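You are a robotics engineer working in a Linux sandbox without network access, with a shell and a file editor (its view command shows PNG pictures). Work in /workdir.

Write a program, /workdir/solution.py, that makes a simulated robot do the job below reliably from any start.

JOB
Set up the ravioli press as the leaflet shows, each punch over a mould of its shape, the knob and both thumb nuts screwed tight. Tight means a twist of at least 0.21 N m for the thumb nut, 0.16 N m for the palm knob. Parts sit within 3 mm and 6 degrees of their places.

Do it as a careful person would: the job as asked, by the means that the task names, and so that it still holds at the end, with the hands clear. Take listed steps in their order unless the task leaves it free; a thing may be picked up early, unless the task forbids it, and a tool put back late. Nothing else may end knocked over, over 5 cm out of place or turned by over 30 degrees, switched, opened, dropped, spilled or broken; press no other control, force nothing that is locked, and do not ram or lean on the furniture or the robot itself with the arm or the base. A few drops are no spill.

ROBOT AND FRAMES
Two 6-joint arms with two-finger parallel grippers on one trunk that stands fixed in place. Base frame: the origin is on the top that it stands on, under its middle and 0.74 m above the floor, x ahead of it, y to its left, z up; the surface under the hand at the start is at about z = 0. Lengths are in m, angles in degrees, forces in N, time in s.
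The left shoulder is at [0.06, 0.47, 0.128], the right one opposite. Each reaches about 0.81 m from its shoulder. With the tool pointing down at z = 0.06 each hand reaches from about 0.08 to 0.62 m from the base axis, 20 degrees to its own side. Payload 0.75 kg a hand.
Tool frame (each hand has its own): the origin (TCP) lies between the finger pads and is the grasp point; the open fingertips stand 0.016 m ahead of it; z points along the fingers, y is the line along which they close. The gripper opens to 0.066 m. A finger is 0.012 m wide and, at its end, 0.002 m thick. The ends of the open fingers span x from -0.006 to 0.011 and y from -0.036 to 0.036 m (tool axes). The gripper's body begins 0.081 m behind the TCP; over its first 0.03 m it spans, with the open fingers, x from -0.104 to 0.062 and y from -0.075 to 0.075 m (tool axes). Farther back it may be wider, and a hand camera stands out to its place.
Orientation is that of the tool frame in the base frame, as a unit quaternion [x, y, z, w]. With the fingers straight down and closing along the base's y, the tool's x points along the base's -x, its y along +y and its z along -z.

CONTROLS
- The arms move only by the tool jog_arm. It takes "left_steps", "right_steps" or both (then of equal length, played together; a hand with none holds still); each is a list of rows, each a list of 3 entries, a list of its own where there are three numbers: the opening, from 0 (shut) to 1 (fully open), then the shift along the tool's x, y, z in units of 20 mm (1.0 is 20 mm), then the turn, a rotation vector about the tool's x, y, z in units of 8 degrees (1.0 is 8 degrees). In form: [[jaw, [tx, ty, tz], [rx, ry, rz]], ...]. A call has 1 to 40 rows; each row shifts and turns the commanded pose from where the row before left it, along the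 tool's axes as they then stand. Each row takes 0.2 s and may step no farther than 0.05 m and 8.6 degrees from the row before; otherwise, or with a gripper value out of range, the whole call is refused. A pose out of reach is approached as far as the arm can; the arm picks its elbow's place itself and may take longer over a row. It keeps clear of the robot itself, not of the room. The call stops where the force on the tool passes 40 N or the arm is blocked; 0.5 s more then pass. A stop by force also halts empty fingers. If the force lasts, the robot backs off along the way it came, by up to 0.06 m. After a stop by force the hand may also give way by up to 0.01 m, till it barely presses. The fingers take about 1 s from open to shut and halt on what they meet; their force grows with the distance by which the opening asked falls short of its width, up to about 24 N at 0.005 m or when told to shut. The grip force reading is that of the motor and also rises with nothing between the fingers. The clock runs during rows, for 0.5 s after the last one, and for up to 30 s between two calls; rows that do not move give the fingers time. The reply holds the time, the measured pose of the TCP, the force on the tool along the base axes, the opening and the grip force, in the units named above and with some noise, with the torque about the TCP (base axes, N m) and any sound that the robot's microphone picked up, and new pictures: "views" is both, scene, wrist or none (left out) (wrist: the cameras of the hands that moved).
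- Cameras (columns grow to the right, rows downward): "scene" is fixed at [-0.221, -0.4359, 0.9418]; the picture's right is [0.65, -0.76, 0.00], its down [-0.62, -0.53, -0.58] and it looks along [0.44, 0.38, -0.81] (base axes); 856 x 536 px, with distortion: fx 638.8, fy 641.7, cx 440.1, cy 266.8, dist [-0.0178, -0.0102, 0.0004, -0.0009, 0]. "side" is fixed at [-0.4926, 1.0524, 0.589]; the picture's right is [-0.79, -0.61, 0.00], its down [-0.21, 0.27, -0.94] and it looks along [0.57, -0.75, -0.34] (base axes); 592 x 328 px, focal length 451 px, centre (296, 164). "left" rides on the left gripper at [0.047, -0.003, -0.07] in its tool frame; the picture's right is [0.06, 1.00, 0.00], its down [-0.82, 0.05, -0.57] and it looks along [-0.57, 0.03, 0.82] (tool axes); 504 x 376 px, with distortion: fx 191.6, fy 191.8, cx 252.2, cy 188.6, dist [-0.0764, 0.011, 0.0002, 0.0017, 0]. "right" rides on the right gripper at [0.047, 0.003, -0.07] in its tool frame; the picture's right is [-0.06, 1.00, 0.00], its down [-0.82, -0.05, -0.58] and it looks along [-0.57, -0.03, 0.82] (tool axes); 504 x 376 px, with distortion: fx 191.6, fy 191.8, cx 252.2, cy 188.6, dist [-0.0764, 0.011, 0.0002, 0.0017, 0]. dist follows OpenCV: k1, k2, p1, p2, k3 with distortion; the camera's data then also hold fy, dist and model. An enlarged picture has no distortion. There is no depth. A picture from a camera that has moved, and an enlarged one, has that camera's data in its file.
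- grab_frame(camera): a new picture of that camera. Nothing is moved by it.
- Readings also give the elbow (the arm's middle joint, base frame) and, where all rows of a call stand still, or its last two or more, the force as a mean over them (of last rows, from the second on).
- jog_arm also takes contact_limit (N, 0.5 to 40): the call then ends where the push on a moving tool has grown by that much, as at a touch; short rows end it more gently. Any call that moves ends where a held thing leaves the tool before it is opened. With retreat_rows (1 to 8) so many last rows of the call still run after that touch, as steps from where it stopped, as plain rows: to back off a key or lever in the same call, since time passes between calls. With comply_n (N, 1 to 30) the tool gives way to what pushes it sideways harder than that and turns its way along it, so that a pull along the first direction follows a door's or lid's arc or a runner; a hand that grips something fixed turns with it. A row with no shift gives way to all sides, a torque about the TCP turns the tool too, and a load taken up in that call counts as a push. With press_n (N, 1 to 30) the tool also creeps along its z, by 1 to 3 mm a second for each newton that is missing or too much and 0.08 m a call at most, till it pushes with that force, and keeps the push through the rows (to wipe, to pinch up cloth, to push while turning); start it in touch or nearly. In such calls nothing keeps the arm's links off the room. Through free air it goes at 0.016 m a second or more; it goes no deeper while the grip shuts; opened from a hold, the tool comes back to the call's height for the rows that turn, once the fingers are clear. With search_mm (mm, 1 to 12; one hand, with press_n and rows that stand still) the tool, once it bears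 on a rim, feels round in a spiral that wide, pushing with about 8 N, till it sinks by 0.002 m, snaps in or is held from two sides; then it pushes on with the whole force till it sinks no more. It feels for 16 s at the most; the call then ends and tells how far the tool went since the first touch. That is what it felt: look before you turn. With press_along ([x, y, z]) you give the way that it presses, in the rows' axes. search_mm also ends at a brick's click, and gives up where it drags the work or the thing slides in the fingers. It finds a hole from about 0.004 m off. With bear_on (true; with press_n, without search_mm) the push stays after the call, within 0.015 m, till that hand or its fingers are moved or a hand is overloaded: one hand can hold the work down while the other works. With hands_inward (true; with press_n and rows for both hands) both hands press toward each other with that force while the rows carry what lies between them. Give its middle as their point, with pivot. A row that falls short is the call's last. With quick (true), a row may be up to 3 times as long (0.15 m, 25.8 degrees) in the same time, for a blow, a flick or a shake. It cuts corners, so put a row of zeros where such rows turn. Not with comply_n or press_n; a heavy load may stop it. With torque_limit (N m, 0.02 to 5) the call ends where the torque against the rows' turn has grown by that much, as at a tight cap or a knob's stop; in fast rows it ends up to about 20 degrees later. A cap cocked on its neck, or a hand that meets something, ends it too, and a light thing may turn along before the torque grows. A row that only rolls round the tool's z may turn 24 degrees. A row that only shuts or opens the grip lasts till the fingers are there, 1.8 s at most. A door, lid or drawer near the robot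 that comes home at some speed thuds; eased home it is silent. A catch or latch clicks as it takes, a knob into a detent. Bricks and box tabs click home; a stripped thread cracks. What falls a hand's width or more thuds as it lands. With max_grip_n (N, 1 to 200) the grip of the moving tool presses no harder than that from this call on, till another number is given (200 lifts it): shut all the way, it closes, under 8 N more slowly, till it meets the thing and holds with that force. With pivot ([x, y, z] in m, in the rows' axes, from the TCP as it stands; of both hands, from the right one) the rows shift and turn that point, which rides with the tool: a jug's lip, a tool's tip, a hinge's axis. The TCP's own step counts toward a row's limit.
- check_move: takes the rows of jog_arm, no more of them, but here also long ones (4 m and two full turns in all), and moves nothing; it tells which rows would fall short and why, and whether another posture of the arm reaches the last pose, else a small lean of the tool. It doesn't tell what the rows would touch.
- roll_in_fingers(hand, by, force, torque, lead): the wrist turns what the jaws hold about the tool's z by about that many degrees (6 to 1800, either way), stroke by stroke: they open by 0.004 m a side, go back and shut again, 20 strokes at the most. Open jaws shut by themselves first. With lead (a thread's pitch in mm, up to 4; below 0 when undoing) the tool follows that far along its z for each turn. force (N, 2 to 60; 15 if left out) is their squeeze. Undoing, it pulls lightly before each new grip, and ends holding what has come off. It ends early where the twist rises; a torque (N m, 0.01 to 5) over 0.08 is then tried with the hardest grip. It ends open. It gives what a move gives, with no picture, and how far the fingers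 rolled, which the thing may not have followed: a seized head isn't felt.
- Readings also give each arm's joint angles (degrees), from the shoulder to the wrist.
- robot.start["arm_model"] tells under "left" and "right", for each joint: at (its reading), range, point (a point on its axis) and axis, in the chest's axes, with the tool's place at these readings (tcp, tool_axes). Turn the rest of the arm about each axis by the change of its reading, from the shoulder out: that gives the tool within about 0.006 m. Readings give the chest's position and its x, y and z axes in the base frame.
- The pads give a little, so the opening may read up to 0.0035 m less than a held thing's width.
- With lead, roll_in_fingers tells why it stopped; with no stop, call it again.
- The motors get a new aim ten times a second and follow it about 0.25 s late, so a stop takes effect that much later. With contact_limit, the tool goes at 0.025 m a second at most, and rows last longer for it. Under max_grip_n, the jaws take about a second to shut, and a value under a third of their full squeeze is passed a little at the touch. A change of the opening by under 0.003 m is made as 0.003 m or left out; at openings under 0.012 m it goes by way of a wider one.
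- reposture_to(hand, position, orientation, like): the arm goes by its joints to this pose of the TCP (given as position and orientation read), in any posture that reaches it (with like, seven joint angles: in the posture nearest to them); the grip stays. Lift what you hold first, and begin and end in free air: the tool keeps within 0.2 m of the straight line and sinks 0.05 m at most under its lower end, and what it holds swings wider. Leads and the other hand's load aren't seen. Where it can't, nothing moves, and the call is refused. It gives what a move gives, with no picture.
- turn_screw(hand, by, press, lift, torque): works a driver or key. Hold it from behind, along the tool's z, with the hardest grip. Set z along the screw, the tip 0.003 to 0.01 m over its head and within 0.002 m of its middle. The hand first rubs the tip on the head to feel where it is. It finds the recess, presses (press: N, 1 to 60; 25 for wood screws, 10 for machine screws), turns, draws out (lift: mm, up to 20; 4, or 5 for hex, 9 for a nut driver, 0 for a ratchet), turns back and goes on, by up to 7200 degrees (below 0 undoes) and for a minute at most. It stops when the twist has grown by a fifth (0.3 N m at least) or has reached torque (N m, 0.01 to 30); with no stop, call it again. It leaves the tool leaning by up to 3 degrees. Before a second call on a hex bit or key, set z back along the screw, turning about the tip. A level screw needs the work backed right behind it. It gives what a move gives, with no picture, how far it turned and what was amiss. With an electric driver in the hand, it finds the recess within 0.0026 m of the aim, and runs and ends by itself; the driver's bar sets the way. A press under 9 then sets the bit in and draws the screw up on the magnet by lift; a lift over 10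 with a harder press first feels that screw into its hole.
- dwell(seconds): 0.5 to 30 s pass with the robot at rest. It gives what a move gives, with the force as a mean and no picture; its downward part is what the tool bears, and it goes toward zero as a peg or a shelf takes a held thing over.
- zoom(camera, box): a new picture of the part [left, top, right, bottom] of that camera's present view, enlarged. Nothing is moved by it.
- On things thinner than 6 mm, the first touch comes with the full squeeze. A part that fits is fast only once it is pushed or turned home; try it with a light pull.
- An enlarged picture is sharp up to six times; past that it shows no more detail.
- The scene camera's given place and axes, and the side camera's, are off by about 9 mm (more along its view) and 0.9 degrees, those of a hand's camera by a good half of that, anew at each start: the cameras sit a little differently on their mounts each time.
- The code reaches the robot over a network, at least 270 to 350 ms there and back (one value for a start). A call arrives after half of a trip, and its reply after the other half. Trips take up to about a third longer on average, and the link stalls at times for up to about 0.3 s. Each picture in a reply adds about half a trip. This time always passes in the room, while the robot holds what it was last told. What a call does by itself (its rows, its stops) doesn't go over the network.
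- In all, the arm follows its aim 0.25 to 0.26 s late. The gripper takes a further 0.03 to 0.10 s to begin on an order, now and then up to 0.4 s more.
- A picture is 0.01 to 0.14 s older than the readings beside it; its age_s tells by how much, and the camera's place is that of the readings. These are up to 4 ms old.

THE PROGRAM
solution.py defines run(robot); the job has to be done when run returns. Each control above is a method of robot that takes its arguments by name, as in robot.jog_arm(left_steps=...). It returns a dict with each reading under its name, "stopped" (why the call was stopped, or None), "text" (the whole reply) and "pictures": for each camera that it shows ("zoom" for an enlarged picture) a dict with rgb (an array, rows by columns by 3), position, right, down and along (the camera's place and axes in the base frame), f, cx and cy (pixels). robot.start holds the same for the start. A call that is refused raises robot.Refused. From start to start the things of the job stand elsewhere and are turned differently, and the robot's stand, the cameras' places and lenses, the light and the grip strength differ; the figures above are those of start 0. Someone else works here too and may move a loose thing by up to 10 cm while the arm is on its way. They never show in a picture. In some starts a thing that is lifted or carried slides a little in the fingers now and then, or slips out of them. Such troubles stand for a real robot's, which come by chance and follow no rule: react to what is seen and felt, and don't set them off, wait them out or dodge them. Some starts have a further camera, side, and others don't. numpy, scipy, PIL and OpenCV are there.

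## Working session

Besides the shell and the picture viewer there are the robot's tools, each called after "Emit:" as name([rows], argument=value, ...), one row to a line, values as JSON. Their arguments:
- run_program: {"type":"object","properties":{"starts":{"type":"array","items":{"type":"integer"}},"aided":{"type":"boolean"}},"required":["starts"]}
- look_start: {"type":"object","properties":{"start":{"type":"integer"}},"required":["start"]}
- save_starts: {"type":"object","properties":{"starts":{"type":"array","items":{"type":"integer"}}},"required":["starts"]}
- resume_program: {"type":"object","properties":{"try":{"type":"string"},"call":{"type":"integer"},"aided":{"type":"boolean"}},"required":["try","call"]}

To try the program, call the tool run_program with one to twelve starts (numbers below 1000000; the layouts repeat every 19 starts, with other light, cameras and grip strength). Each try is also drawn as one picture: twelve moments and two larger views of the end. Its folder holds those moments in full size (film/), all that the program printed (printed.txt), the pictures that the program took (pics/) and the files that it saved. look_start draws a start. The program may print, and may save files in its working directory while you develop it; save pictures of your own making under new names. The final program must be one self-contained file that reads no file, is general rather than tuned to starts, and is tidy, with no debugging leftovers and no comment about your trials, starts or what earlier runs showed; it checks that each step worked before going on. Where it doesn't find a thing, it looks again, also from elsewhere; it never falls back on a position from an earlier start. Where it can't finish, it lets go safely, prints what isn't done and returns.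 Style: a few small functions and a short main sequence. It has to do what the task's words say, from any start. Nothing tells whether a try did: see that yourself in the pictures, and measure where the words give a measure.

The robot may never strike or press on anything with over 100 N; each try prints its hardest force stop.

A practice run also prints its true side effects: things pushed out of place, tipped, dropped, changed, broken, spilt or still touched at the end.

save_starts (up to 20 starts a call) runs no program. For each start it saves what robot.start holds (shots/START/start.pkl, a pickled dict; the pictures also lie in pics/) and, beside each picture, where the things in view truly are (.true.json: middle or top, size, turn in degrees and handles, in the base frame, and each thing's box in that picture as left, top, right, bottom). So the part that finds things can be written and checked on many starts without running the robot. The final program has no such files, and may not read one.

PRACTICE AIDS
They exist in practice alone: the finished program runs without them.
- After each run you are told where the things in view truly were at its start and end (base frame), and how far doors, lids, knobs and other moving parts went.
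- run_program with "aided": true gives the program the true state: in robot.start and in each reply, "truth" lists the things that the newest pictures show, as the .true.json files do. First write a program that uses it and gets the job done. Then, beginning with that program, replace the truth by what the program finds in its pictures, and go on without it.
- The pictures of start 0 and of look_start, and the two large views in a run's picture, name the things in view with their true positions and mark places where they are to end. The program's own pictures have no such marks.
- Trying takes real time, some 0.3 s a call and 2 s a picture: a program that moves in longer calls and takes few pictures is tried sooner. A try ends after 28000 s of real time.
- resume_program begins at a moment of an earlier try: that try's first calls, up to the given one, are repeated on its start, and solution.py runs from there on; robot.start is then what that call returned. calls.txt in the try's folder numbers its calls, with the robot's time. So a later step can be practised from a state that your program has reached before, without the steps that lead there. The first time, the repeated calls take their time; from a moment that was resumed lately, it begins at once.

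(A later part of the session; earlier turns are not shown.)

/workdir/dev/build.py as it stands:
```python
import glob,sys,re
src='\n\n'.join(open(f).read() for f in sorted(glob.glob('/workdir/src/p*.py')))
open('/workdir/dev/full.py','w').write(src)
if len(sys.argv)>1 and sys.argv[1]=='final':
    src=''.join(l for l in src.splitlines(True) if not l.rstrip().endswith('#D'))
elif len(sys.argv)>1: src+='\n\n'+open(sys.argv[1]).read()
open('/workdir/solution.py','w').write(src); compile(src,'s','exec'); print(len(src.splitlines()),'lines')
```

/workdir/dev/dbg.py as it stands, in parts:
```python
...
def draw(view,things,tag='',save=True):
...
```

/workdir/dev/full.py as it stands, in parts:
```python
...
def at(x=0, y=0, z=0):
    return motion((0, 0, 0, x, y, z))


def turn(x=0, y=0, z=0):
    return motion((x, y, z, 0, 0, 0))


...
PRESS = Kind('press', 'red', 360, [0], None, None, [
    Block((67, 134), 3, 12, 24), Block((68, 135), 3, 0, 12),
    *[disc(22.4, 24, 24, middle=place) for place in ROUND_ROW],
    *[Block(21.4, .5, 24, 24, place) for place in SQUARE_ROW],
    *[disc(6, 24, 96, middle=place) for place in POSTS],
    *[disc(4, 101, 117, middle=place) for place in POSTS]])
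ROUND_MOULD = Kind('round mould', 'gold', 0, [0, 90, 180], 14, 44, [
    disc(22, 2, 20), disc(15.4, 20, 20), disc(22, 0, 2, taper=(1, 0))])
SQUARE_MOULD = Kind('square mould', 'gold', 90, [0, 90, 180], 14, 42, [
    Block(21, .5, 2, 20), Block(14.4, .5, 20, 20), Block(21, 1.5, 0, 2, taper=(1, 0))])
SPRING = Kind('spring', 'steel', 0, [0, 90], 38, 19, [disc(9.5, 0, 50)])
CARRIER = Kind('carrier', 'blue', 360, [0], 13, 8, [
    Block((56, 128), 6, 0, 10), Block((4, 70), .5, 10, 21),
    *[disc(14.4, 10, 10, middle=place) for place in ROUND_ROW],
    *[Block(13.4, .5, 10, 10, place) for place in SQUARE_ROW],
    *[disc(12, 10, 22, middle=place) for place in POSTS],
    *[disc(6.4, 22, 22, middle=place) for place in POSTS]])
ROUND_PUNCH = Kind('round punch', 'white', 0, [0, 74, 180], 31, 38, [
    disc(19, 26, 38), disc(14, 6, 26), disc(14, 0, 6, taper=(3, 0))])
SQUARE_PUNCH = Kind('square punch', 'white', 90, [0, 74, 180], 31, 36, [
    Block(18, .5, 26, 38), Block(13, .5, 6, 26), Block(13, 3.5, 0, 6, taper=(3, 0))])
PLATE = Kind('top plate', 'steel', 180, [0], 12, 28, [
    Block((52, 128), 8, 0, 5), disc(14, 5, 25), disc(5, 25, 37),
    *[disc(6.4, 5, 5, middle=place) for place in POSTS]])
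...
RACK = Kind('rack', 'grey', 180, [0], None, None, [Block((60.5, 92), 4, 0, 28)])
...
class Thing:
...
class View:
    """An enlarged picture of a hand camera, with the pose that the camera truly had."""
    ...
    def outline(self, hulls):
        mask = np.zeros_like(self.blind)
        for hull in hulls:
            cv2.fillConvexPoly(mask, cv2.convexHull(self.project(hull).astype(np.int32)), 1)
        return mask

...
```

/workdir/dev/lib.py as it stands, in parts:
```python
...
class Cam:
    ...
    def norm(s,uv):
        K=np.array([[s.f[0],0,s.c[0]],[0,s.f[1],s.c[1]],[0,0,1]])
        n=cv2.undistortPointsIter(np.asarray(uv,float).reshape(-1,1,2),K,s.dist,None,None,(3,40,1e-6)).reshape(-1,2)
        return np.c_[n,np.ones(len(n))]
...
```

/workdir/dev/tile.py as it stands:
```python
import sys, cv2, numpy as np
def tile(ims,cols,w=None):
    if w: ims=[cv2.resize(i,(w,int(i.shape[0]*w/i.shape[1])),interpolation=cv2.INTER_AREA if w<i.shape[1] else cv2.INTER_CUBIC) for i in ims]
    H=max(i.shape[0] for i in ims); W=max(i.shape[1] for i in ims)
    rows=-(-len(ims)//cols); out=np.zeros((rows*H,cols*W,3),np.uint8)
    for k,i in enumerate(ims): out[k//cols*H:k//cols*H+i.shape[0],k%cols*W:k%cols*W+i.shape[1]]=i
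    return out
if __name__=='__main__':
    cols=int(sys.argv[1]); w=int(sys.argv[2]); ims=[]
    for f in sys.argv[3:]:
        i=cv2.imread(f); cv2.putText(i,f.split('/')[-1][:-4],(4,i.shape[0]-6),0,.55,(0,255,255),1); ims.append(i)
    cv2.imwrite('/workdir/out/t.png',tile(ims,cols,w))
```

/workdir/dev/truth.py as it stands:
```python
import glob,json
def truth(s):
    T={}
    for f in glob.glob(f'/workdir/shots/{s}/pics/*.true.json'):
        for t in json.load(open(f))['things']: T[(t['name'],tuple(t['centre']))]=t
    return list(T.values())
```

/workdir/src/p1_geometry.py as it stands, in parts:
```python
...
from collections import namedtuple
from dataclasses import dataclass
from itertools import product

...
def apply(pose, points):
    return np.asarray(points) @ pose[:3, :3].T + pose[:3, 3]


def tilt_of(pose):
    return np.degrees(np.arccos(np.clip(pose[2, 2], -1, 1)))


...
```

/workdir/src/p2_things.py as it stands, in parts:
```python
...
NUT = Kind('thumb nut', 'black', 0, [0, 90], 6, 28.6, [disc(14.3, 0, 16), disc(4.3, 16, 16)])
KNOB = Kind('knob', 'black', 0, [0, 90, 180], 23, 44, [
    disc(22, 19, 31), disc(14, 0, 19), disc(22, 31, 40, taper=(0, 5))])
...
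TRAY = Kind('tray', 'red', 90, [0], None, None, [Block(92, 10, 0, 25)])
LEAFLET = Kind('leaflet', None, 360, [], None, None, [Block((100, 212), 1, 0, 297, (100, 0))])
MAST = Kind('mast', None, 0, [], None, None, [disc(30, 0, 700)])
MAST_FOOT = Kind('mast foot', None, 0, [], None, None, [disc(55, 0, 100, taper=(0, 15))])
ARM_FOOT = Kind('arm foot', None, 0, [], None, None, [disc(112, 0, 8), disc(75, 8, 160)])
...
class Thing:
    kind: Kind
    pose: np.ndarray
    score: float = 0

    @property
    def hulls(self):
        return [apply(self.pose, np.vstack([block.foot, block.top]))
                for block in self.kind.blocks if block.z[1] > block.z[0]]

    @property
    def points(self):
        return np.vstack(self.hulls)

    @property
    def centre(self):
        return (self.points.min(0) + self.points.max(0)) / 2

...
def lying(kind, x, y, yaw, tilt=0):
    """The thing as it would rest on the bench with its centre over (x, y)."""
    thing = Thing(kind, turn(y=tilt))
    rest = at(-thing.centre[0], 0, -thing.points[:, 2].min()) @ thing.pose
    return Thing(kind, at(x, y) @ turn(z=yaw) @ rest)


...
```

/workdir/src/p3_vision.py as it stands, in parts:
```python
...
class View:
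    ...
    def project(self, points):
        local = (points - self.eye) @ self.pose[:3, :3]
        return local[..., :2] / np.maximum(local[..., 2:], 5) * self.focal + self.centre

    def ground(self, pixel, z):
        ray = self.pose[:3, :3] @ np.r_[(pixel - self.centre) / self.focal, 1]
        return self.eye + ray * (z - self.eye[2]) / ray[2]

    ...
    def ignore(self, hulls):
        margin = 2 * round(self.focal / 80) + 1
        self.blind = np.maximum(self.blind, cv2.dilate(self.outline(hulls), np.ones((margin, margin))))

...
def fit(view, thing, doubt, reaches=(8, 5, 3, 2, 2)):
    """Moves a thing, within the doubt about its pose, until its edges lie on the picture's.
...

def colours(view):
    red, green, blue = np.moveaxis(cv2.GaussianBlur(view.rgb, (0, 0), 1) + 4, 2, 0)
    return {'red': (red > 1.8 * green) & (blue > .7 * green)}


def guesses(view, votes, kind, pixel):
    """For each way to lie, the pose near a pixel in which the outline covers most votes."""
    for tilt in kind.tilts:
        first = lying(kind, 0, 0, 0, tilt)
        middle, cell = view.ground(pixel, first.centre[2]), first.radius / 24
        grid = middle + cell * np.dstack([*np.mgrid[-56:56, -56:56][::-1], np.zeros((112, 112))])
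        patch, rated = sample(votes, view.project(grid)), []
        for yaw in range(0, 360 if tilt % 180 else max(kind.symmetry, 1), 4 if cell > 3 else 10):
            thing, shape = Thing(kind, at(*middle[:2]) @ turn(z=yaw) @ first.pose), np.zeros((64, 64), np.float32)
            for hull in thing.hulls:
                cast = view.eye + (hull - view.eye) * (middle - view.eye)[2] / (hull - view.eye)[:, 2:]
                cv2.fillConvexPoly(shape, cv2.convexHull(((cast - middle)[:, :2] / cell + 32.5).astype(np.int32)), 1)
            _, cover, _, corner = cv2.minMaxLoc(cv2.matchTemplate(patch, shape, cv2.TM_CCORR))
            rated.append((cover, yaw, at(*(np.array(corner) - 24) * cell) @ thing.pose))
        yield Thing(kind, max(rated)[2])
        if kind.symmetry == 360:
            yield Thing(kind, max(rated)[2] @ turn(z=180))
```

Emit:
run_program(starts=[57,58,60,61,63,65,68,69,74,75])

```text
start 57: the program ran to its end; ended at 108 s after 55 calls; force stops 0; side effects: none; picture: runs/010_start57/film.png
truly, at the start (base frame, m): round mould middle [0.262, -0.076, 0.01], turned -132.0 degrees; round punch middle [0.477, -0.188, 0.019], turned -117.0 degrees; round mould middle [0.076, -0.264, 0.01], turned -51.0 degrees; round punch middle [0.424, -0.185, 0.016], turned -11.0 degrees; round mould middle [0.16, -0.27, 0.01], turned 100.0 degrees; round punch middle [0.152, -0.368, 0.019], turned -117.0 degrees; square mould middle [0.145, -0.184, 0.01], turned 97.0 degrees; square punch middle [0.495, -0.08, 0.019], turned -165.0 degrees; square mould middle [0.585, -0.318, 0.01], turned -22.0 degrees; square punch middle [0.528, -0.255, 0.019], turned 3.0 degrees; square mould middle [0.287, -0.392, 0.01], turned 119.0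 degrees; square punch middle [0.352, -0.264, 0.019], turned 42.0 degrees; punch carrier middle [0.194, 0.277, 0.011], turned -168.0 degrees; top plate middle [0.514, 0.37, 0.019], turned 88.0 degrees; coil spring middle [0.48, 0.166, 0.025], turned 175.0 degrees; coil spring middle [0.187, -0.031, 0.025], turned 147.0 degrees
truly, at the end (base frame, m): round mould middle [0.262, -0.076, 0.01], turned -132.0 degrees; round punch middle [0.477, -0.188, 0.019], turned -117.0 degrees; round mould middle [0.076, -0.264, 0.01], turned -51.0 degrees; round punch middle [0.424, -0.185, 0.016], turned -11.0 degrees; round mould middle [0.16, -0.27, 0.01], turned 100.0 degrees; round punch middle [0.152, -0.368, 0.019], turned -117.0 degrees; square mould middle [0.145, -0.184, 0.01], turned 97.0 degrees; square punch middle [0.495, -0.08, 0.019], turned -165.0 degrees; square mould middle [0.585, -0.318, 0.01], turned -22.0 degrees; square punch middle [0.528, -0.255, 0.019], turned 3.0 degrees; square mould middle [0.287, -0.392, 0.01], turned 119.0 degrees; square punch middle [0.352, -0.264, 0.019], turned 42.0 degrees; punch carrier middle [0.194, 0.277, 0.011], turned -168.0 degrees; top plate middle [0.514, 0.37, 0.019], turned 88.0 degrees; coil spring middle [0.48, 0.166, 0.025], turned 175.0 degrees; coil spring middle [0.187, -0.031, 0.025], turned 147.0 degrees

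start 58: the program ran to its end; ended at 106 s after 55 calls; force stops 0; side effects: none; picture: runs/010_start58/film.png
truly, at the start (base frame, m): round mould middle [0.426, -0.066, 0.01], turned -18.0 degrees; round punch middle [0.516, -0.32, 0.019], turned 166.0 degrees; round mould middle [0.357, -0.162, 0.01], turned -72.0 degrees; round punch middle [0.404, -0.333, 0.016], turned -63.0 degrees; round mould middle [0.188, 0.004, 0.01], turned -148.0 degrees; round punch middle [0.276, -0.028, 0.019], turned 101.0 degrees; square mould middle [0.274, -0.129, 0.01], turned -104.0 degrees; square punch middle [0.289, 0.053, 0.019], turned -151.0 degrees; square mould middle [0.567, -0.17, 0.01], turned 27.0 degrees; square punch middle [0.131, -0.079, 0.019], turned 18.0 degrees; square mould middle [0.124, -0.216, 0.01], turned -168.0 degrees; square punch middle [0.304, -0.242, 0.019], turned 162.0 degrees; punch carrier middle [0.308, 0.425, 0.011], turned 95.0 degrees; top plate middle [0.554, 0.499, 0.019], turned -38.0 degrees; coil spring middle [0.143, 0.24, 0.025], turned -32.0 degrees; coil spring middle [0.485, 0.143, 0.025], turned 134.0 degrees
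truly, at the end (base frame, m): round mould middle [0.426, -0.066, 0.01], turned -18.0 degrees; round punch middle [0.516, -0.32, 0.019], turned 166.0 degrees; round mould middle [0.357, -0.162, 0.01], turned -72.0 degrees; round punch middle [0.404, -0.333, 0.016], turned -63.0 degrees; round mould middle [0.188, 0.004, 0.01], turned -148.0 degrees; round punch middle [0.276, -0.028, 0.019], turned 101.0 degrees; square mould middle [0.274, -0.129, 0.01], turned -104.0 degrees; square punch middle [0.289, 0.053, 0.019], turned -151.0 degrees; square mould middle [0.567, -0.17, 0.01], turned 27.0 degrees; square punch middle [0.131, -0.079, 0.019], turned 18.0 degrees; square mould middle [0.124, -0.216, 0.01], turned -168.0 degrees; square punch middle [0.304, -0.242, 0.019], turned 162.0 degrees; punch carrier middle [0.308, 0.425, 0.011], turned 95.0 degrees; top plate middle [0.554, 0.499, 0.019], turned -38.0 degrees; coil spring middle [0.143, 0.24, 0.025], turned -32.0 degrees; coil spring middle [0.485, 0.143, 0.025], turned 134.0 degrees

start 60: the program ran to its end; ended at 109 s after 55 calls; force stops 0; side effects: none; picture: runs/010_start60/film.png
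truly, at the start (base frame, m): round mould middle [0.281, -0.175, 0.01], turned 157.0 degrees; round punch middle [0.365, -0.366, 0.021], turned 113.0 degrees; round mould middle [0.182, -0.089, 0.01], turned 119.0 degrees; round punch middle [0.523, -0.269, 0.019], turned 53.0 degrees; round mould middle [0.279, -0.28, 0.01], turned 52.0 degrees; round punch middle [0.53, -0.37, 0.019], turned -120.0 degrees; square mould middle [0.06, -0.09, 0.01], turned 98.0 degrees; square punch middle [0.217, -0.206, 0.019], turned 83.0 degrees; square mould middle [0.19, -0.325, 0.01], turned 123.0 degrees; square punch middle [0.443, -0.473, 0.019], turned 59.0 degrees; square mould middle [0.098, -0.307, 0.01], turned 175.0 degrees; square punch middle [0.403, -0.153, 0.019], turned 118.0 degrees; punch carrier middle [0.145, 0.297, 0.011], turned 13.0 degrees; top plate middle [0.449, 0.411, 0.019], turned 91.0 degrees; coil spring middle [0.386, 0.175, 0.025], turned 136.0 degrees; coil spring middle [0.374, 0.234, 0.025], turned -151.0 degrees
truly, at the end (base frame, m): round mould middle [0.281, -0.175, 0.01], turned 157.0 degrees; round punch middle [0.365, -0.366, 0.021], turned 113.0 degrees; round mould middle [0.182, -0.089, 0.01], turned 119.0 degrees; round punch middle [0.523, -0.269, 0.019], turned 53.0 degrees; round mould middle [0.279, -0.28, 0.01], turned 52.0 degrees; round punch middle [0.53, -0.37, 0.019], turned -120.0 degrees; square mould middle [0.06, -0.09, 0.01], turned 98.0 degrees; square punch middle [0.217, -0.206, 0.019], turned 83.0 degrees; square mould middle [0.19, -0.325, 0.01], turned 123.0 degrees; square punch middle [0.443, -0.473, 0.019], turned 59.0 degrees; square mould middle [0.098, -0.307, 0.01], turned 175.0 degrees; square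 punch middle [0.403, -0.153, 0.019], turned 118.0 degrees; punch carrier middle [0.145, 0.297, 0.011], turned 13.0 degrees; top plate middle [0.449, 0.411, 0.019], turned 91.0 degrees; coil spring middle [0.386, 0.175, 0.025], turned 136.0 degrees; coil spring middle [0.374, 0.234, 0.025], turned -151.0 degrees

start 61: the program ran to its end; ended at 108 s after 55 calls; force stops 0; side effects: none; picture: runs/010_start61/film.png
truly, at the start (base frame, m): round mould middle [0.489, -0.054, 0.01], turned -50.0 degrees; round punch middle [0.358, -0.208, 0.019], turned 108.0 degrees; round mould middle [0.245, -0.262, 0.01], turned 16.0 degrees; round punch middle [0.293, -0.184, 0.019], turned -85.0 degrees; round mould middle [0.19, -0.126, 0.01], turned 179.0 degrees; round punch middle [0.435, -0.054, 0.016], turned 84.0 degrees; square mould middle [0.247, 0.036, 0.01], turned 8.0 degrees; square punch middle [0.495, 0.05, 0.019], turned -5.0 degrees; square mould middle [0.169, -0.024, 0.01], turned 99.0 degrees; square punch middle [0.414, -0.205, 0.021], turned -90.0 degrees; square mould middle [0.163, -0.359, 0.01], turned 143.0 degrees; square punch middle [0.601, -0.299, 0.019], turned 107.0 degrees; punch carrier middle [0.232, 0.343, 0.011], turned 62.0 degrees; top plate middle [0.574, 0.422, 0.019], turned 167.0 degrees; coil spring middle [0.226, -0.057, 0.025], turned 26.0 degrees; coil spring middle [0.434, 0.303, 0.025], turned 81.0 degrees
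truly, at the end (base frame, m): round mould middle [0.489, -0.054, 0.01], turned -50.0 degrees; round punch middle [0.358, -0.208, 0.019], turned 108.0 degrees; round mould middle [0.245, -0.262, 0.01], turned 16.0 degrees; round punch middle [0.293, -0.184, 0.019], turned -85.0 degrees; round mould middle [0.19, -0.126, 0.01], turned 179.0 degrees; round punch middle [0.435, -0.054, 0.016], turned 84.0 degrees; square mould middle [0.247, 0.036, 0.01], turned 8.0 degrees; square punch middle [0.495, 0.05, 0.019], turned -5.0 degrees; square mould middle [0.169, -0.024, 0.01], turned 99.0 degrees; square punch middle [0.414, -0.205, 0.021], turned -90.0 degrees; square mould middle [0.163, -0.359, 0.01], turned 143.0 degrees; square punch middle [0.601, -0.299, 0.019], turned 107.0 degrees; punch carrier middle [0.232, 0.343, 0.011], turned 62.0 degrees; top plate middle [0.574, 0.422, 0.019], turned 167.0 degrees; coil spring middle [0.226, -0.057, 0.025], turned 26.0 degrees; coil spring middle [0.434, 0.303, 0.025], turned 81.0 degrees

start 63: the program ran to its end; ended at 108 s after 55 calls; force stops 0; side effects: none; picture: runs/010_start63/film.png
truly, at the start (base frame, m): round mould middle [0.331, -0.067, 0.01], turned 99.0 degrees; round punch middle [0.227, -0.093, 0.019], turned -80.0 degrees; round mould middle [0.192, 0.129, 0.01], turned -25.0 degrees; round punch middle [0.442, -0.055, 0.019], turned 39.0 degrees; round mould middle [0.304, -0.284, 0.01], turned 27.0 degrees; round punch middle [0.332, -0.15, 0.019], turned 79.0 degrees; square mould middle [0.1, -0.071, 0.01], turned 20.0 degrees; square punch middle [0.476, -0.143, 0.021], turned -90.0 degrees; square mould middle [0.118, -0.164, 0.01], turned -157.0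 degrees; square punch middle [0.643, -0.212, 0.019], turned -42.0 degrees; square mould middle [0.174, -0.318, 0.01], turned -47.0 degrees; square punch middle [0.62, -0.36, 0.019], turned 176.0 degrees; punch carrier middle [0.313, 0.422, 0.011], turned -90.0 degrees; top plate middle [0.555, 0.492, 0.019], turned -29.0 degrees; coil spring middle [0.222, 0.066, 0.025], turned 64.0 degrees; coil spring middle [0.307, 0.256, 0.025], turned 146.0 degrees
truly, at the end (base frame, m): round mould middle [0.331, -0.067, 0.01], turned 99.0 degrees; round punch middle [0.227, -0.093, 0.019], turned -80.0 degrees; round mould middle [0.192, 0.129, 0.01], turned -25.0 degrees; round punch middle [0.442, -0.055, 0.019], turned 39.0 degrees; round mould middle [0.304, -0.284, 0.01], turned 27.0 degrees; round punch middle [0.332, -0.15, 0.019], turned 79.0 degrees; square mould middle [0.1, -0.071, 0.01], turned 20.0 degrees; square punch middle [0.476, -0.143, 0.021], turned -90.0 degrees; square mould middle [0.118, -0.164, 0.01], turned -157.0 degrees; square punch middle [0.643, -0.212, 0.019], turned -42.0 degrees; square mould middle [0.174, -0.318, 0.01], turned -47.0 degrees; square punch middle [0.62, -0.36, 0.019], turned 176.0 degrees; punch carrier middle [0.313, 0.422, 0.011], turned -90.0 degrees; top plate middle [0.555, 0.492, 0.019], turned -29.0 degrees; coil spring middle [0.222, 0.066, 0.025], turned 64.0 degrees; coil spring middle [0.307, 0.256, 0.025], turned 146.0 degrees

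start 65: the program ran to its end; ended at 108 s after 55 calls; force stops 0; side effects: none; picture: runs/010_start65/film.png
truly, at the start (base frame, m): round mould middle [0.478, -0.133, 0.01], turned 122.0 degrees; round punch middle [0.336, -0.291, 0.019], turned 109.0 degrees; round mould middle [0.134, -0.348, 0.01], turned 72.0 degrees; round punch middle [0.097, -0.242, 0.019], turned 113.0 degrees; round mould middle [0.325, -0.399, 0.01], turned 54.0 degrees; round punch middle [0.544, -0.294, 0.019], turned 110.0 degrees; square mould middle [0.34, -0.206, 0.01], turned 30.0 degrees; square punch middle [0.548, -0.363, 0.019], turned -150.0 degrees; square mould middle [0.254, -0.201, 0.01], turned -38.0 degrees; square punch middle [0.48, -0.059, 0.019], turned -44.0 degrees; square mould middle [0.247, -0.315, 0.01], turned -73.0 degrees; square punch middle [0.517, -0.463, 0.019], turned -96.0 degrees; punch carrier middle [0.149, 0.234, 0.011], turned 133.0 degrees; top plate middle [0.53, 0.326, 0.019], turned -157.0 degrees; coil spring middle [0.157, -0.132, 0.025], turned 95.0 degrees; coil spring middle [0.495, 0.097, 0.025], turned -130.0 degrees
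truly, at the end (base frame, m): round mould middle [0.478, -0.133, 0.01], turned 122.0 degrees; round punch middle [0.336, -0.291, 0.019], turned 109.0 degrees; round mould middle [0.134, -0.348, 0.01], turned 72.0 degrees; round punch middle [0.097, -0.242, 0.019], turned 113.0 degrees; round mould middle [0.325, -0.399, 0.01], turned 54.0 degrees; round punch middle [0.544, -0.294, 0.019], turned 110.0 degrees; square mould middle [0.34, -0.206, 0.01], turned 30.0 degrees; square punch middle [0.548, -0.363, 0.019], turned -150.0 degrees; square mould middle [0.254, -0.201, 0.01], turned -38.0 degrees; square punch middle [0.48, -0.059, 0.019], turned -44.0 degrees; square mould middle [0.247, -0.315, 0.01], turned -73.0 degrees; square punch middle [0.517, -0.463, 0.019], turned -96.0 degrees; punch carrier middle [0.149, 0.234, 0.011], turned 133.0 degrees; top plate middle [0.53, 0.326, 0.019], turned -157.0 degrees; coil spring middle [0.157, -0.132, 0.025], turned 95.0 degrees; coil spring middle [0.495, 0.097, 0.025], turned -130.0 degrees

start 68: the program ran to its end; ended at 106 s after 55 calls; force stops 0; side effects: none; picture: runs/010_start68/film.png
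truly, at the start (base frame, m): round mould middle [0.256, -0.093, 0.01], turned -78.0 degrees; round punch middle [0.437, -0.084, 0.019], turned 72.0 degrees; round mould middle [0.173, 0.081, 0.01], turned 152.0 degrees; round punch middle [0.602, -0.268, 0.019], turned 38.0 degrees; round mould middle [0.284, -0.186, 0.01], turned -7.0 degrees; round punch middle [0.485, -0.163, 0.019], turned -52.0 degrees; square mould middle [0.435, 0.036, 0.01], turned 30.0 degrees; square punch middle [0.124, -0.005, 0.019], turned -39.0 degrees; square mould middle [0.101, -0.294, 0.01], turned 8.0 degrees; square punch middle [0.371, -0.081, 0.019], turned 134.0 degrees; square mould middle [0.171, -0.142, 0.01], turned -129.0 degrees; square punch middle [0.42, -0.402, 0.019], turned 126.0 degrees; punch carrier middle [0.258, 0.453, 0.011], turned -96.0 degrees; top plate middle [0.479, 0.503, 0.019], turned -171.0 degrees; coil spring middle [0.23, 0.099, 0.025], turned 4.0 degrees; coil spring middle [0.302, 0.279, 0.025], turned -75.0 degrees
truly, at the end (base frame, m): round mould middle [0.256, -0.093, 0.01], turned -78.0 degrees; round punch middle [0.437, -0.084, 0.019], turned 72.0 degrees; round mould middle [0.173, 0.081, 0.01], turned 152.0 degrees; round punch middle [0.602, -0.268, 0.019], turned 38.0 degrees; round mould middle [0.284, -0.186, 0.01], turned -7.0 degrees; round punch middle [0.485, -0.163, 0.019], turned -52.0 degrees; square mould middle [0.435, 0.036, 0.01], turned 30.0 degrees; square punch middle [0.124, -0.005, 0.019], turned -39.0 degrees; square mould middle [0.101, -0.294, 0.01], turned 8.0 degrees; square punch middle [0.371, -0.081, 0.019], turned 134.0 degrees; square mould middle [0.171, -0.142, 0.01], turned -129.0 degrees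; square punch middle [0.42, -0.402, 0.019], turned 126.0 degrees; punch carrier middle [0.258, 0.453, 0.011], turned -96.0 degrees; top plate middle [0.479, 0.503, 0.019], turned -171.0 degrees; coil spring middle [0.23, 0.099, 0.025], turned 4.0 degrees; coil spring middle [0.302, 0.279, 0.025], turned -75.0 degrees

start 69: the program ran to its end; ended at 103 s after 55 calls; force stops 0; side effects: none; picture: runs/010_start69/film.png
truly, at the start (base frame, m): round mould middle [0.238, -0.005, 0.01], turned 130.0 degrees; round punch middle [0.416, -0.153, 0.019], turned -131.0 degrees; round mould middle [0.158, -0.04, 0.01], turned -175.0 degrees; round punch middle [0.489, -0.014, 0.019], turned 179.0 degrees; round mould middle [0.132, -0.252, 0.01], turned 102.0 degrees; round punch middle [0.606, -0.289, 0.019], turned 127.0 degrees; square mould middle [0.206, -0.168, 0.01], turned 176.0 degrees; square punch middle [0.317, -0.162, 0.019], turned -46.0 degrees; square mould middle [0.279, -0.296, 0.01], turned 93.0 degrees; square punch middle [0.184, -0.405, 0.019], turned -88.0 degrees; square mould middle [0.559, -0.364, 0.01], turned -78.0 degrees; square punch middle [0.282, -0.371, 0.019], turned -24.0 degrees; punch carrier middle [0.163, 0.295, 0.011], turned 1.0 degrees; top plate middle [0.532, 0.318, 0.019], turned -171.0 degrees; coil spring middle [0.193, 0.186, 0.025], turned 158.0 degrees; coil spring middle [0.286, 0.16, 0.025], turned 123.0 degrees
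truly, at the end (base frame, m): round mould middle [0.238, -0.005, 0.01], turned 130.0 degrees; round punch middle [0.416, -0.153, 0.019], turned -131.0 degrees; round mould middle [0.158, -0.04, 0.01], turned -175.0 degrees; round punch middle [0.489, -0.014, 0.019], turned 179.0 degrees; round mould middle [0.132, -0.252, 0.01], turned 102.0 degrees; round punch middle [0.606, -0.289, 0.019], turned 127.0 degrees; square mould middle [0.206, -0.168, 0.01], turned 176.0 degrees; square punch middle [0.317, -0.162, 0.019], turned -46.0 degrees; square mould middle [0.279, -0.296, 0.01], turned 93.0 degrees; square punch middle [0.184, -0.405, 0.019], turned -88.0 degrees; square mould middle [0.559, -0.364, 0.01], turned -78.0 degrees; square punch middle [0.282, -0.371, 0.019], turned -24.0 degrees; punch carrier middle [0.163, 0.295, 0.011], turned 1.0 degrees; top plate middle [0.532, 0.318, 0.019], turned -171.0 degrees; coil spring middle [0.193, 0.186, 0.025], turned 158.0 degrees; coil spring middle [0.286, 0.16, 0.025], turned 123.0 degrees

start 74: the program ran to its end; ended at 101 s after 55 calls; force stops 0; side effects: none; picture: runs/010_start74/film.png
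truly, at the start (base frame, m): round mould middle [0.479, -0.077, 0.01], turned -48.0 degrees; round punch middle [0.194, -0.299, 0.019], turned -177.0 degrees; round mould middle [0.132, -0.235, 0.01], turned -75.0 degrees; round punch middle [0.278, -0.297, 0.019], turned 57.0 degrees; round mould middle [0.246, -0.213, 0.01], turned -2.0 degrees; round punch middle [0.571, -0.316, 0.019], turned 71.0 degrees; square mould middle [0.106, 0.026, 0.01], turned -82.0 degrees; square punch middle [0.419, -0.165, 0.019], turned -78.0 degrees; square mould middle [0.179, -0.398, 0.01], turned 168.0 degrees; square punch middle [0.37, -0.361, 0.02], turned 1.0 degrees; square mould middle [0.245, -0.056, 0.01], turned 114.0 degrees; square punch middle [0.651, -0.298, 0.019], turned 62.0 degrees; punch carrier middle [0.167, 0.324, 0.011], turned -166.0 degrees; top plate middle [0.45, 0.291, 0.019], turned -87.0 degrees; coil spring middle [0.5, 0.013, 0.025], turned -178.0 degrees; coil spring middle [0.236, 0.146, 0.025], turned -48.0 degrees
truly, at the end (base frame, m): round mould middle [0.479, -0.077, 0.01], turned -48.0 degrees; round punch middle [0.194, -0.299, 0.019], turned -177.0 degrees; round mould middle [0.132, -0.235, 0.01], turned -75.0 degrees; round punch middle [0.278, -0.297, 0.019], turned 57.0 degrees; round mould middle [0.246, -0.213, 0.01], turned -2.0 degrees; round punch middle [0.571, -0.316, 0.019], turned 71.0 degrees; square mould middle [0.106, 0.026, 0.01], turned -82.0 degrees; square punch middle [0.419, -0.165, 0.019], turned -78.0 degrees; square mould middle [0.179, -0.398, 0.01], turned 168.0 degrees; square punch middle [0.37, -0.361, 0.02], turned 1.0 degrees; square mould middle [0.245, -0.056, 0.01], turned 114.0 degrees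; square punch middle [0.651, -0.298, 0.019], turned 62.0 degrees; punch carrier middle [0.167, 0.324, 0.011], turned -166.0 degrees; top plate middle [0.45, 0.291, 0.019], turned -87.0 degrees; coil spring middle [0.5, 0.013, 0.025], turned -178.0 degrees; coil spring middle [0.236, 0.146, 0.025], turned -48.0 degrees

start 75: the program ran to its end; ended at 107 s after 55 calls; force stops 0; side effects: none; picture: runs/010_start75/film.png
truly, at the start (base frame, m): round mould middle [0.33, -0.235, 0.01], turned -130.0 degrees; round punch middle [0.071, -0.283, 0.019], turned 6.0 degrees; round mould middle [0.165, -0.335, 0.01], turned 123.0 degrees; round punch middle [0.557, -0.373, 0.019], turned 16.0 degrees; round mould middle [0.335, -0.408, 0.01], turned -73.0 degrees; round punch middle [0.294, -0.073, 0.019], turned 12.0 degrees; square mould middle [0.251, 0.088, 0.01], turned 21.0 degrees; square punch middle [0.322, -0.16, 0.019], turned -48.0 degrees; square mould middle [0.106, -0.185, 0.01], turned 135.0 degrees; square punch middle [0.499, -0.174, 0.019], turned 11.0 degrees; square mould middle [0.26, -0.354, 0.01], turned -110.0 degrees; square punch middle [0.607, -0.254, 0.019], turned -28.0 degrees; punch carrier middle [0.238, 0.363, 0.011], turned -119.0 degrees; top plate middle [0.56, 0.398, 0.019], turned -47.0 degrees; coil spring middle [0.232, 0.184, 0.025], turned 101.0 degrees; coil spring middle [0.183, 0.054, 0.025], turned 100.0 degrees
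truly, at the end (base frame, m): round mould middle [0.33, -0.235, 0.01], turned -130.0 degrees; round punch middle [0.071, -0.283, 0.019], turned 6.0 degrees; round mould middle [0.165, -0.335, 0.01], turned 123.0 degrees; round punch middle [0.557, -0.373, 0.019], turned 16.0 degrees; round mould middle [0.335, -0.408, 0.01], turned -73.0 degrees; round punch middle [0.294, -0.073, 0.019], turned 12.0 degrees; square mould middle [0.251, 0.088, 0.01], turned 21.0 degrees; square punch middle [0.322, -0.16, 0.019], turned -48.0 degrees; square mould middle [0.106, -0.185, 0.01], turned 135.0 degrees; square punch middle [0.499, -0.174, 0.019], turned 11.0 degrees; square mould middle [0.26, -0.354, 0.01], turned -110.0 degrees; square punch middle [0.607, -0.254, 0.019], turned -28.0 degrees; punch carrier middle [0.238, 0.363, 0.011], turned -119.0 degrees; top plate middle [0.56, 0.398, 0.019], turned -47.0 degrees; coil spring middle [0.232, 0.184, 0.025], turned 101.0 degrees; coil spring middle [0.183, 0.054, 0.025], turned 100.0 degrees
```

```bash
cd /workdir; for d in runs/010_*; do echo $d $(grep -E "\] (left|right)" $d/log.txt | sed 's/.*\] [0-9.]* \([0-9.]*\) \[.*/\1/' | tr '\n' ' '); grep cal $d/log.txt | tail -1; done; cat > dev/off.py <<'E'
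import sys; sys.path.insert(0,'/workdir/dev')
from full import *
import full, glob, pickle, time
from tile import tile
from truth import truth
dbg.ON[0]=False
def load(run,n):
    v=View(*pickle.load(open(f'{run}/v/{n:03d}.pkl','rb'))); v.n=n; return v
def show(ims,cols,w=None): cv2.imwrite('/workdir/out/t.png',tile(ims,cols,w))
def layout(run): return int(run.split('start')[1])%19
E
cat > dev/col.py <<'E'
from off import *
K={'round mould':ROUND_MOULD,'square mould':SQUARE_MOULD,'round punch':ROUND_PUNCH,'square punch':SQUARE_PUNCH,'punch carrier':CARRIER,'top plate':PLATE,'coil spring':SPRING}
COL={'gold':(0,200,255),'white':(255,255,255),'blue':(255,80,0),'steel':(255,255,0),'red':(0,0,255),'grey':(255,0,255),'wood':(0,255,0)}
im=np.zeros((500,1400,3),np.uint8)
for run in sorted(glob.glob('../runs/010_*')):
    P=pickle.load(open(run+'/cal.pkl','rb'))[0]; L=layout(run); E=P@inv(at(330 if L in(3,11) else 380,100 if L in(1,4,5,6,10,11) else 0))
    T=[Thing(K[t['name']],E@at(*np.array(t['centre'][:2])*1000)@turn(z=t['yaw']+90)) for t in truth(L) if t['name'] in K]+[Thing(PRESS,P),Thing(RACK,P@at(65,-305))]
    out=[]
    for n in (8,9,10,12,21,22,23,26):
        v=load(run,n); l=np.log(cv2.GaussianBlur(v.rgb,(0,0),1)+8); r,g,b=np.moveaxis(l,2,0)
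        w=(r-b>.2)&(r-b<.9)&(r-g<.4)&(r-g>.05)&(v.blind==0)&(g>4.2); wood=np.median(l[w],0); out.append((np.exp(wood)-8).round().astype(int).tolist())
        S=[(t.kind.colour,(cv2.erode(v.outline(t.hulls),np.ones((7,7)))>0)&(v.blind==0)) for t in T]+[('wood',w)]
        for c,m in S:
            x=l[m]-wood
            if len(x)<30: continue
            x=x[np.random.randint(len(x),size=60 if c!='wood' else 200)]
            for r,g,b in x:
                cv2.circle(im,(int(450+(b-g)*300),int(400-(r-g)*300)),0,COL[c]); cv2.circle(im,(int(1050+(b-r)*200),int(120-g*170)),0,COL[c])
    print(run,out)
cv2.imwrite('../out/t.png',im)
E
cd dev; python col.py
```

```text
runs/010_start57 0.85 0.87 0.88 0.88 0.88 0.79 0.73 0.82 0.84 0.87 0.90 0.88 0.81 0.74
[42 56s] cal [375.08   5.72   0.9 ] [0.57 0.35 0.63 0.51 0.47 0.52 0.36 0.15 0.18 0.17 0.2  0.22 0.21 0.13]
runs/010_start58 0.87 0.92 0.88 0.89 0.94 0.84 0.75 0.86 0.81 0.89 0.88 0.91 0.88 0.80
[42 56s] cal [384.16 100.11   0.53] [0.07 0.12 0.29 0.24 0.36 0.23 0.14 0.23 0.09 0.13 0.12 0.24 0.22 0.15]
runs/010_start60 0.90 0.91 0.90 0.89 0.92 0.86 0.79 0.41 0.87 0.90 0.90 0.91 0.84 0.77
[42 57s] cal [338.95  -0.3    0.09] [0.3  0.3  0.23 0.49 0.26 0.19 0.09 0.5  0.21 0.3  0.1  0.43 0.26]
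runs/010_start61 0.85 0.95 0.87 0.89 0.94 0.84 0.74 0.82 0.81 0.86 0.83 0.82 0.84 0.73
[42 57s] cal [381.86  95.77  -0.67] [0.12 0.13 0.3  0.45 0.26 0.26 0.28 0.19 0.49 0.35 0.34 0.22 0.19 0.37]
runs/010_start63 0.82 0.88 0.85 0.85 0.93 0.83 0.70 0.86 0.82 0.86 0.86 0.89 0.85 0.77
[42 56s] cal [382.2  102.57   0.08] [0.18 0.15 0.27 0.18 0.16 0.18 0.15 0.33 0.44 0.23 0.36 0.37 0.26 0.2 ]
runs/010_start65 0.88 0.83 0.88 0.91 0.90 0.85 0.76 0.86 0.82 0.88 0.90 0.91 0.87 0.76
[42 57s] cal [380.97   4.52   0.76] [0.24 0.14 0.13 0.16 0.24 0.24 0.15 0.05 0.29 0.18 0.23 0.11 0.09 0.19]
runs/010_start68 0.87 0.75 0.91 0.90 0.94 0.83 0.77 0.86 0.82 0.89 0.91 0.91 0.84 0.79
[42 58s] cal [328.64  99.19  -0.12] [0.18 1.34 0.29 0.46 0.18 0.32 0.32 0.2  0.33 0.28 0.29 0.44 0.28 0.26]
runs/010_start69 0.82 0.83 0.83 0.89 0.88 0.78 0.75 0.83 0.81 0.89 0.89 0.90 0.83 0.73
[42 55s] cal [375.35  -3.38  -0.28] [0.24 0.23 0.13 0.16 0.22 0.12 0.17 0.13 0.27 0.19 0.26 0.36 0.17 0.34]
runs/010_start74 0.89 0.86 0.90 0.91 0.85 0.83 0.75 0.86 0.83 0.88 0.86 0.88 0.80 0.73
[42 54s] cal [378.54  -2.19  -0.25] [0.23 0.21 0.23 0.07 0.2  0.28 0.19 0.14 0.22 0.18 0.33 0.34 0.2  0.42]
runs/010_start75 0.84 0.87 0.85 0.90 0.88 0.81 0.73 0.86 0.85 0.91 0.90 0.93 0.84 0.75
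[42 57s] cal [383.11  -3.15  -0.09] [0.45 0.13 0.35 0.44 0.26 0.38 0.31 0.11 0.11 0.21 0.2  0.18 0.29 0.2 ]
../runs/010_start57 [[179, 152, 124], [192, 164, 132], [193, 159, 124], [196, 168, 132], [198, 174, 146], [203, 174, 137], [196, 160, 123], [208, 178, 140]]
../runs/010_start58 [[174, 157, 128], [186, 166, 131], [186, 154, 122], [186, 168, 130], [200, 172, 146], [192, 161, 128], [194, 155, 117], [190, 153, 121]]
../runs/010_start60 [[202, 162, 123], [203, 164, 122], [198, 154, 109], [200, 160, 116], [212, 189, 155], [206, 180, 140], [199, 163, 122], [199, 171, 131]]
../runs/010_start61 [[205, 175, 148], [188, 157, 127], [171, 136, 107], [185, 155, 123], [198, 162, 132], [197, 154, 115], [174, 131, 95], [186, 142, 106]]
../runs/010_start63 [[175, 147, 119], [188, 155, 121], [157, 123, 93], [190, 157, 119], [187, 159, 134], [175, 147, 118], [178, 141, 106], [175, 141, 109]]
../runs/010_start65 [[169, 137, 107], [169, 135, 103], [172, 133, 98], [180, 146, 110], [217, 188, 157], [240, 204, 163], [201, 157, 115], [215, 177, 138]]
../runs/010_start68 [[191, 145, 110], [212, 159, 116], [203, 146, 102], [211, 157, 113], [213, 186, 155], [229, 199, 162], [184, 147, 111], [193, 161, 126]]
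../runs/010_start69 [[208, 165, 130], [193, 151, 115], [207, 159, 118], [224, 178, 134], [192, 163, 135], [183, 148, 113], [160, 125, 93], [187, 151, 116]]
../runs/010_start74 [[189, 148, 118], [197, 153, 120], [187, 141, 105], [194, 150, 113], [212, 180, 154], [207, 168, 133], [181, 140, 108], [216, 173, 137]]
../runs/010_start75 [[184, 152, 121], [204, 165, 126], [186, 149, 112], [196, 162, 124], [203, 169, 139], [200, 164, 129], [189, 145, 107], [201, 161, 125]]
```

View /workdir/out/t.png

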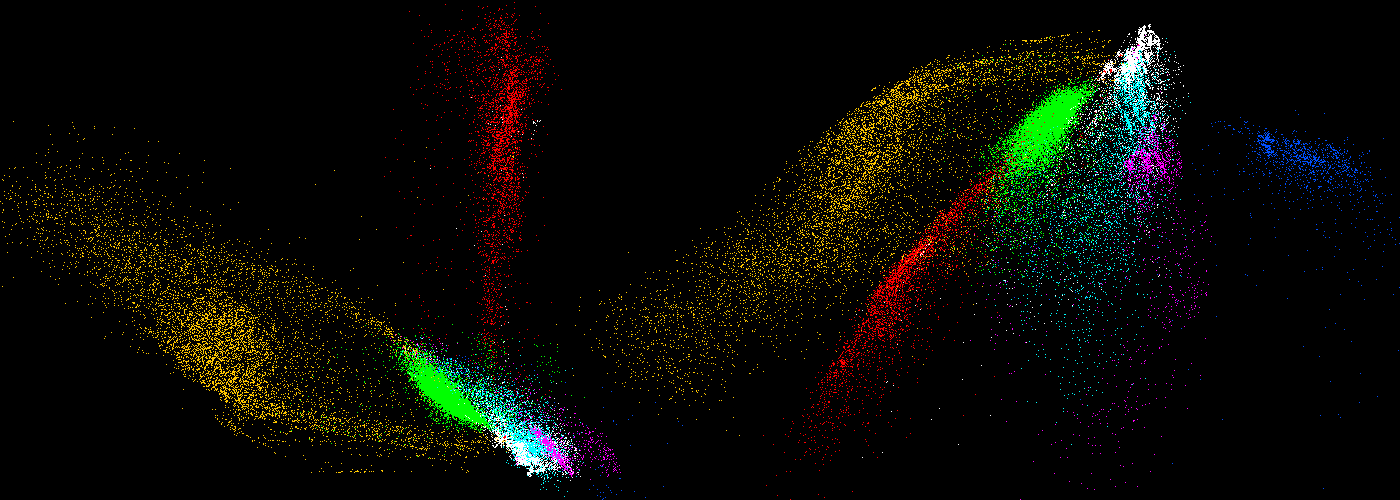

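```bash
cd /workdir && python - <<'E'
f='src/p3_vision.py'; s=open(f).read()
a=s.index('def colours'); b=s.index("def guesses")
s=s[:a]+'''def votes_for(view, colour):
    """+1 where the picture has the colour, judged against the bench's wood, -1 where not."""
    levels = np.log(cv2.GaussianBlur(view.rgb, (0, 0), 1) + 8)
    red, green, blue = np.moveaxis(levels, 2, 0)
    wood = (abs(red - green - .22) < .15) & (abs(green - blue - .27) < .17) & (green > 4.4)
    wood = np.median(levels[wood], axis=0) if wood.mean() > .03 else np.log([203, 166, 130])
    red, green, blue = np.moveaxis(levels - wood, 2, 0)
    neutral = (blue - red - np.clip(green, -.5, .3) / 2 > .16) & (blue - red < .9)
    masks = {'red': (red + blue - 2 * green > .33) & (red - green > .1),
             'gold': blue - green - .3 * green < -.15,
             'blue': blue - red > .85,
             'white': neutral & (green > -.2),
             'steel': neutral,
             'grey': neutral & (green < .1),
             'black': neutral & (green < -.3)}
    return (2 * masks[colour].astype(np.float32) - 1) * (1 - view.blind)


'''+s[b:]+'''

def candidates(view, kinds, doubt):
    """Things of these kinds, all of one colour, that may be in a picture, with their merit."""
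    votes = votes_for(view, kinds[0].colour)
    size = min(lying(kind, 0, 0, 0).radius for kind in kinds) * view.focal / view.eye[2]
    density = cv2.GaussianBlur(np.maximum(votes, 0), (0, 0), size / 3)
    while density.max() > .35:
        pixel = cv2.minMaxLoc(density)[3]
        cv2.circle(density, pixel, int(size), 0, -1)
        if not on_bench(view.ground(np.array(pixel), 10)):
            continue
        for thing in [guess for kind in kinds for guess in guesses(view, votes, kind, np.array(pixel))]:
            if agreement(view, votes, thing) > .25:
                thing = fit(view, thing, doubt)
                yield thing.score * agreement(view, votes, thing), thing


def agreement(view, votes, thing):
    """The share of a thing's outline that has its colour, less that of a band round it."""
    inside = view.outline(thing.hulls)
    whole = cv2.contourArea(cv2.convexHull(view.project(thing.points).astype(np.float32)))
    band = cv2.dilate(inside, np.ones((int(whole ** .5 / 6) * 2 + 1,) * 2)) - inside
    return ((inside * (votes > 0)).sum() / max((inside * abs(votes)).sum(), .7 * whole)
            - .7 * (band * (votes > 0)).sum() / ((band * abs(votes)).sum() + 1))


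def recognise(views, kinds, doubt=(1, 1, 5, 10, 10, 2)):
    rated = [candidate for view in views for candidate in candidates(view, kinds, doubt)]
    found = []
    for merit, thing in sorted(rated, key=lambda candidate: -candidate[0]):
        thing.merit = merit  #D
        if merit > .25 and all(norm(thing.centre - other.centre) > other.radius for other in found):
            found.append(thing)
    return found


def on_bench(point):
    return -60 < point[0] < 760 and abs(point[1]) < 660
'''
open(f,'w').write(s)
f='src/p2_things.py'; s=open(f).read()
s=s.replace("from dataclasses","from dataclasses").replace("    @property\n","    @cached_property\n")
open(f,'w').write(s)
f='src/p1_geometry.py'; s=open(f).read()
s=s.replace("from itertools","from functools import cached_property\nfrom itertools")
open(f,'w').write(s)
E
python dev/build.py; cat > dev/rec.py <<'E'
from off import *
K={'round mould':ROUND_MOULD,'square mould':SQUARE_MOULD,'round punch':ROUND_PUNCH,'square punch':SQUARE_PUNCH,'punch carrier':CARRIER,'top plate':PLATE,'coil spring':SPRING}
def one(run):
    cv2.setNumThreads(1); t0=time.time()
    P=pickle.load(open(run+'/cal.pkl','rb'))[0]; L=layout(run); E=P@inv(at(330 if L in(3,11) else 380,100 if L in(1,4,5,6,10,11) else 0))
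    T=[(K[t['name']],apply(E,np.array(t['centre'])*1000),t.get('tilt',0)) for t in truth(L) if t['name'] in K]
    views=[load(run,n) for n in [*range(8,14),*range(21,27)]]
    fixed=[Thing(LEAFLET,P@at(158)@turn(y=29.5)),Thing(MAST,turn(y=-16)),Thing(MAST_FOOT,at()),Thing(ARM_FOOT,at(60,470)),Thing(ARM_FOOT,at(60,-470)),Thing(PRESS,P)]
    found=[]; new=fixed
    for kinds in [[TRAY],[CARRIER],[PLATE],[ROUND_MOULD,SQUARE_MOULD],[ROUND_PUNCH,SQUARE_PUNCH],[RACK],[NUT,KNOB],[SPRING]]:
        for v in views: v.ignore([h for t in new if t.merit>.4 for h in t.hulls] if new is not fixed else [h for t in new for h in t.hulls])
        new=recognise(views,kinds); found+=new
    s=f'{run} {time.time()-t0:.0f}s\n'; last=None
    for t in sorted(found,key=lambda t:t.kind.name):
        k,c,tl=min(T,key=lambda a:norm(a[1]-t.centre)); ok=k is t.kind and norm(c-t.centre)<6 and abs(tl-tilt_of(t.pose))<20
        if t.kind is not last: s+=' |'+''.join(w[:3] for w in t.kind.name.split()); last=t.kind
        s+=' %d'%(t.merit*100)+('' if ok or (t.kind not in K.values() and t.merit>.55 and tilt_of(t.pose)<10) else '(%d,%d t%d)'%(*t.centre[:2],tilt_of(t.pose)))
    s+=' MISSED '+str([(k.name,c.round()) for k,c,_ in T if not any(t.kind is k and norm(c-t.centre)<6 for t in found)])
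    pickle.dump([(t.kind.name,t.pose,t.merit) for t in found],open(run+'/found.pkl','wb'))
    cv2.imwrite(run+'/rec.png',tile([dbg.draw(load(run,v.n),[t for t in found if (abs(v.project(t.centre)-(252,188))<(260,200)).all()]) for v in views],4))
    return s
if __name__=='__main__':
    from multiprocessing import Pool
    for s in Pool(2).imap(one,[r for a in sys.argv[1:] for r in sorted(glob.glob('../runs/'+a))]): print(s)
E
cd dev; OMP_NUM_THREADS=1 python rec.py '010_start5*'
```

```text
493 lines
../runs/010_start57 37s
 |car 72 |kno 80 |rac 83 |roumou 79 70 68 |roupun 90 |spr 80(468,166 t0) 56(177,-34 t0) 31(172,-11 t90) 30(375,-126 t90) 29(364,150 t0) 26(205,608 t90) |squmou 74 74 61(145,-182 t179) |squpun 85 84 64 55(426,-183 t74) 34(487,-372 t0) 33(486,-327 t0) |thunut 83 80 35(181,-38 t90) 32(467,167 t89) 30(747,-512 t89) |toppla 90(498,370 t0) 25(435,-262 t0) |tra 76 MISSED [('round punch', array([ 422., -179.,   16.])), ('round punch', array([ 153., -366.,   19.])), ('top plate', array([503., 378.,  19.])), ('spring', array([472., 173.,  25.])), ('spring', array([183., -28.,  25.]))]
../runs/010_start58 40s
 |car 78 |kno 80 |rac 92 |roumou 79 76(184,0 t0) 75 |roupun 91 82 52 |spr 53 52(530,289 t90) 52(529,217 t90) 49(526,-68 t90) 47(527,22 t89) 45(501,134 t90) 39(408,-625 t89) 39(529,262 t90) 33(526,-38 t90) 33(527,-7 t90) |squmou 87 77 65 |squpun 93 90(284,49 t0) 28(408,-172 t0) 26(490,-229 t0) 25(385,-40 t73) |thunut 85 83 39(146,240 t90) 34(337,-612 t89) 28(502,140 t90) 28(601,-593 t89) |toppla 84(555,492 t1) |tra 92 MISSED [('round mould', array([193.,   2.,  10.])), ('square punch', array([294.,  52.,  19.])), ('square punch', array([137., -81.,  19.])), ('top plate', array([554., 501.,  19.])), ('spring', array([489., 144.,  25.]))]
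```

View /workdir/runs/010_start57/rec.png

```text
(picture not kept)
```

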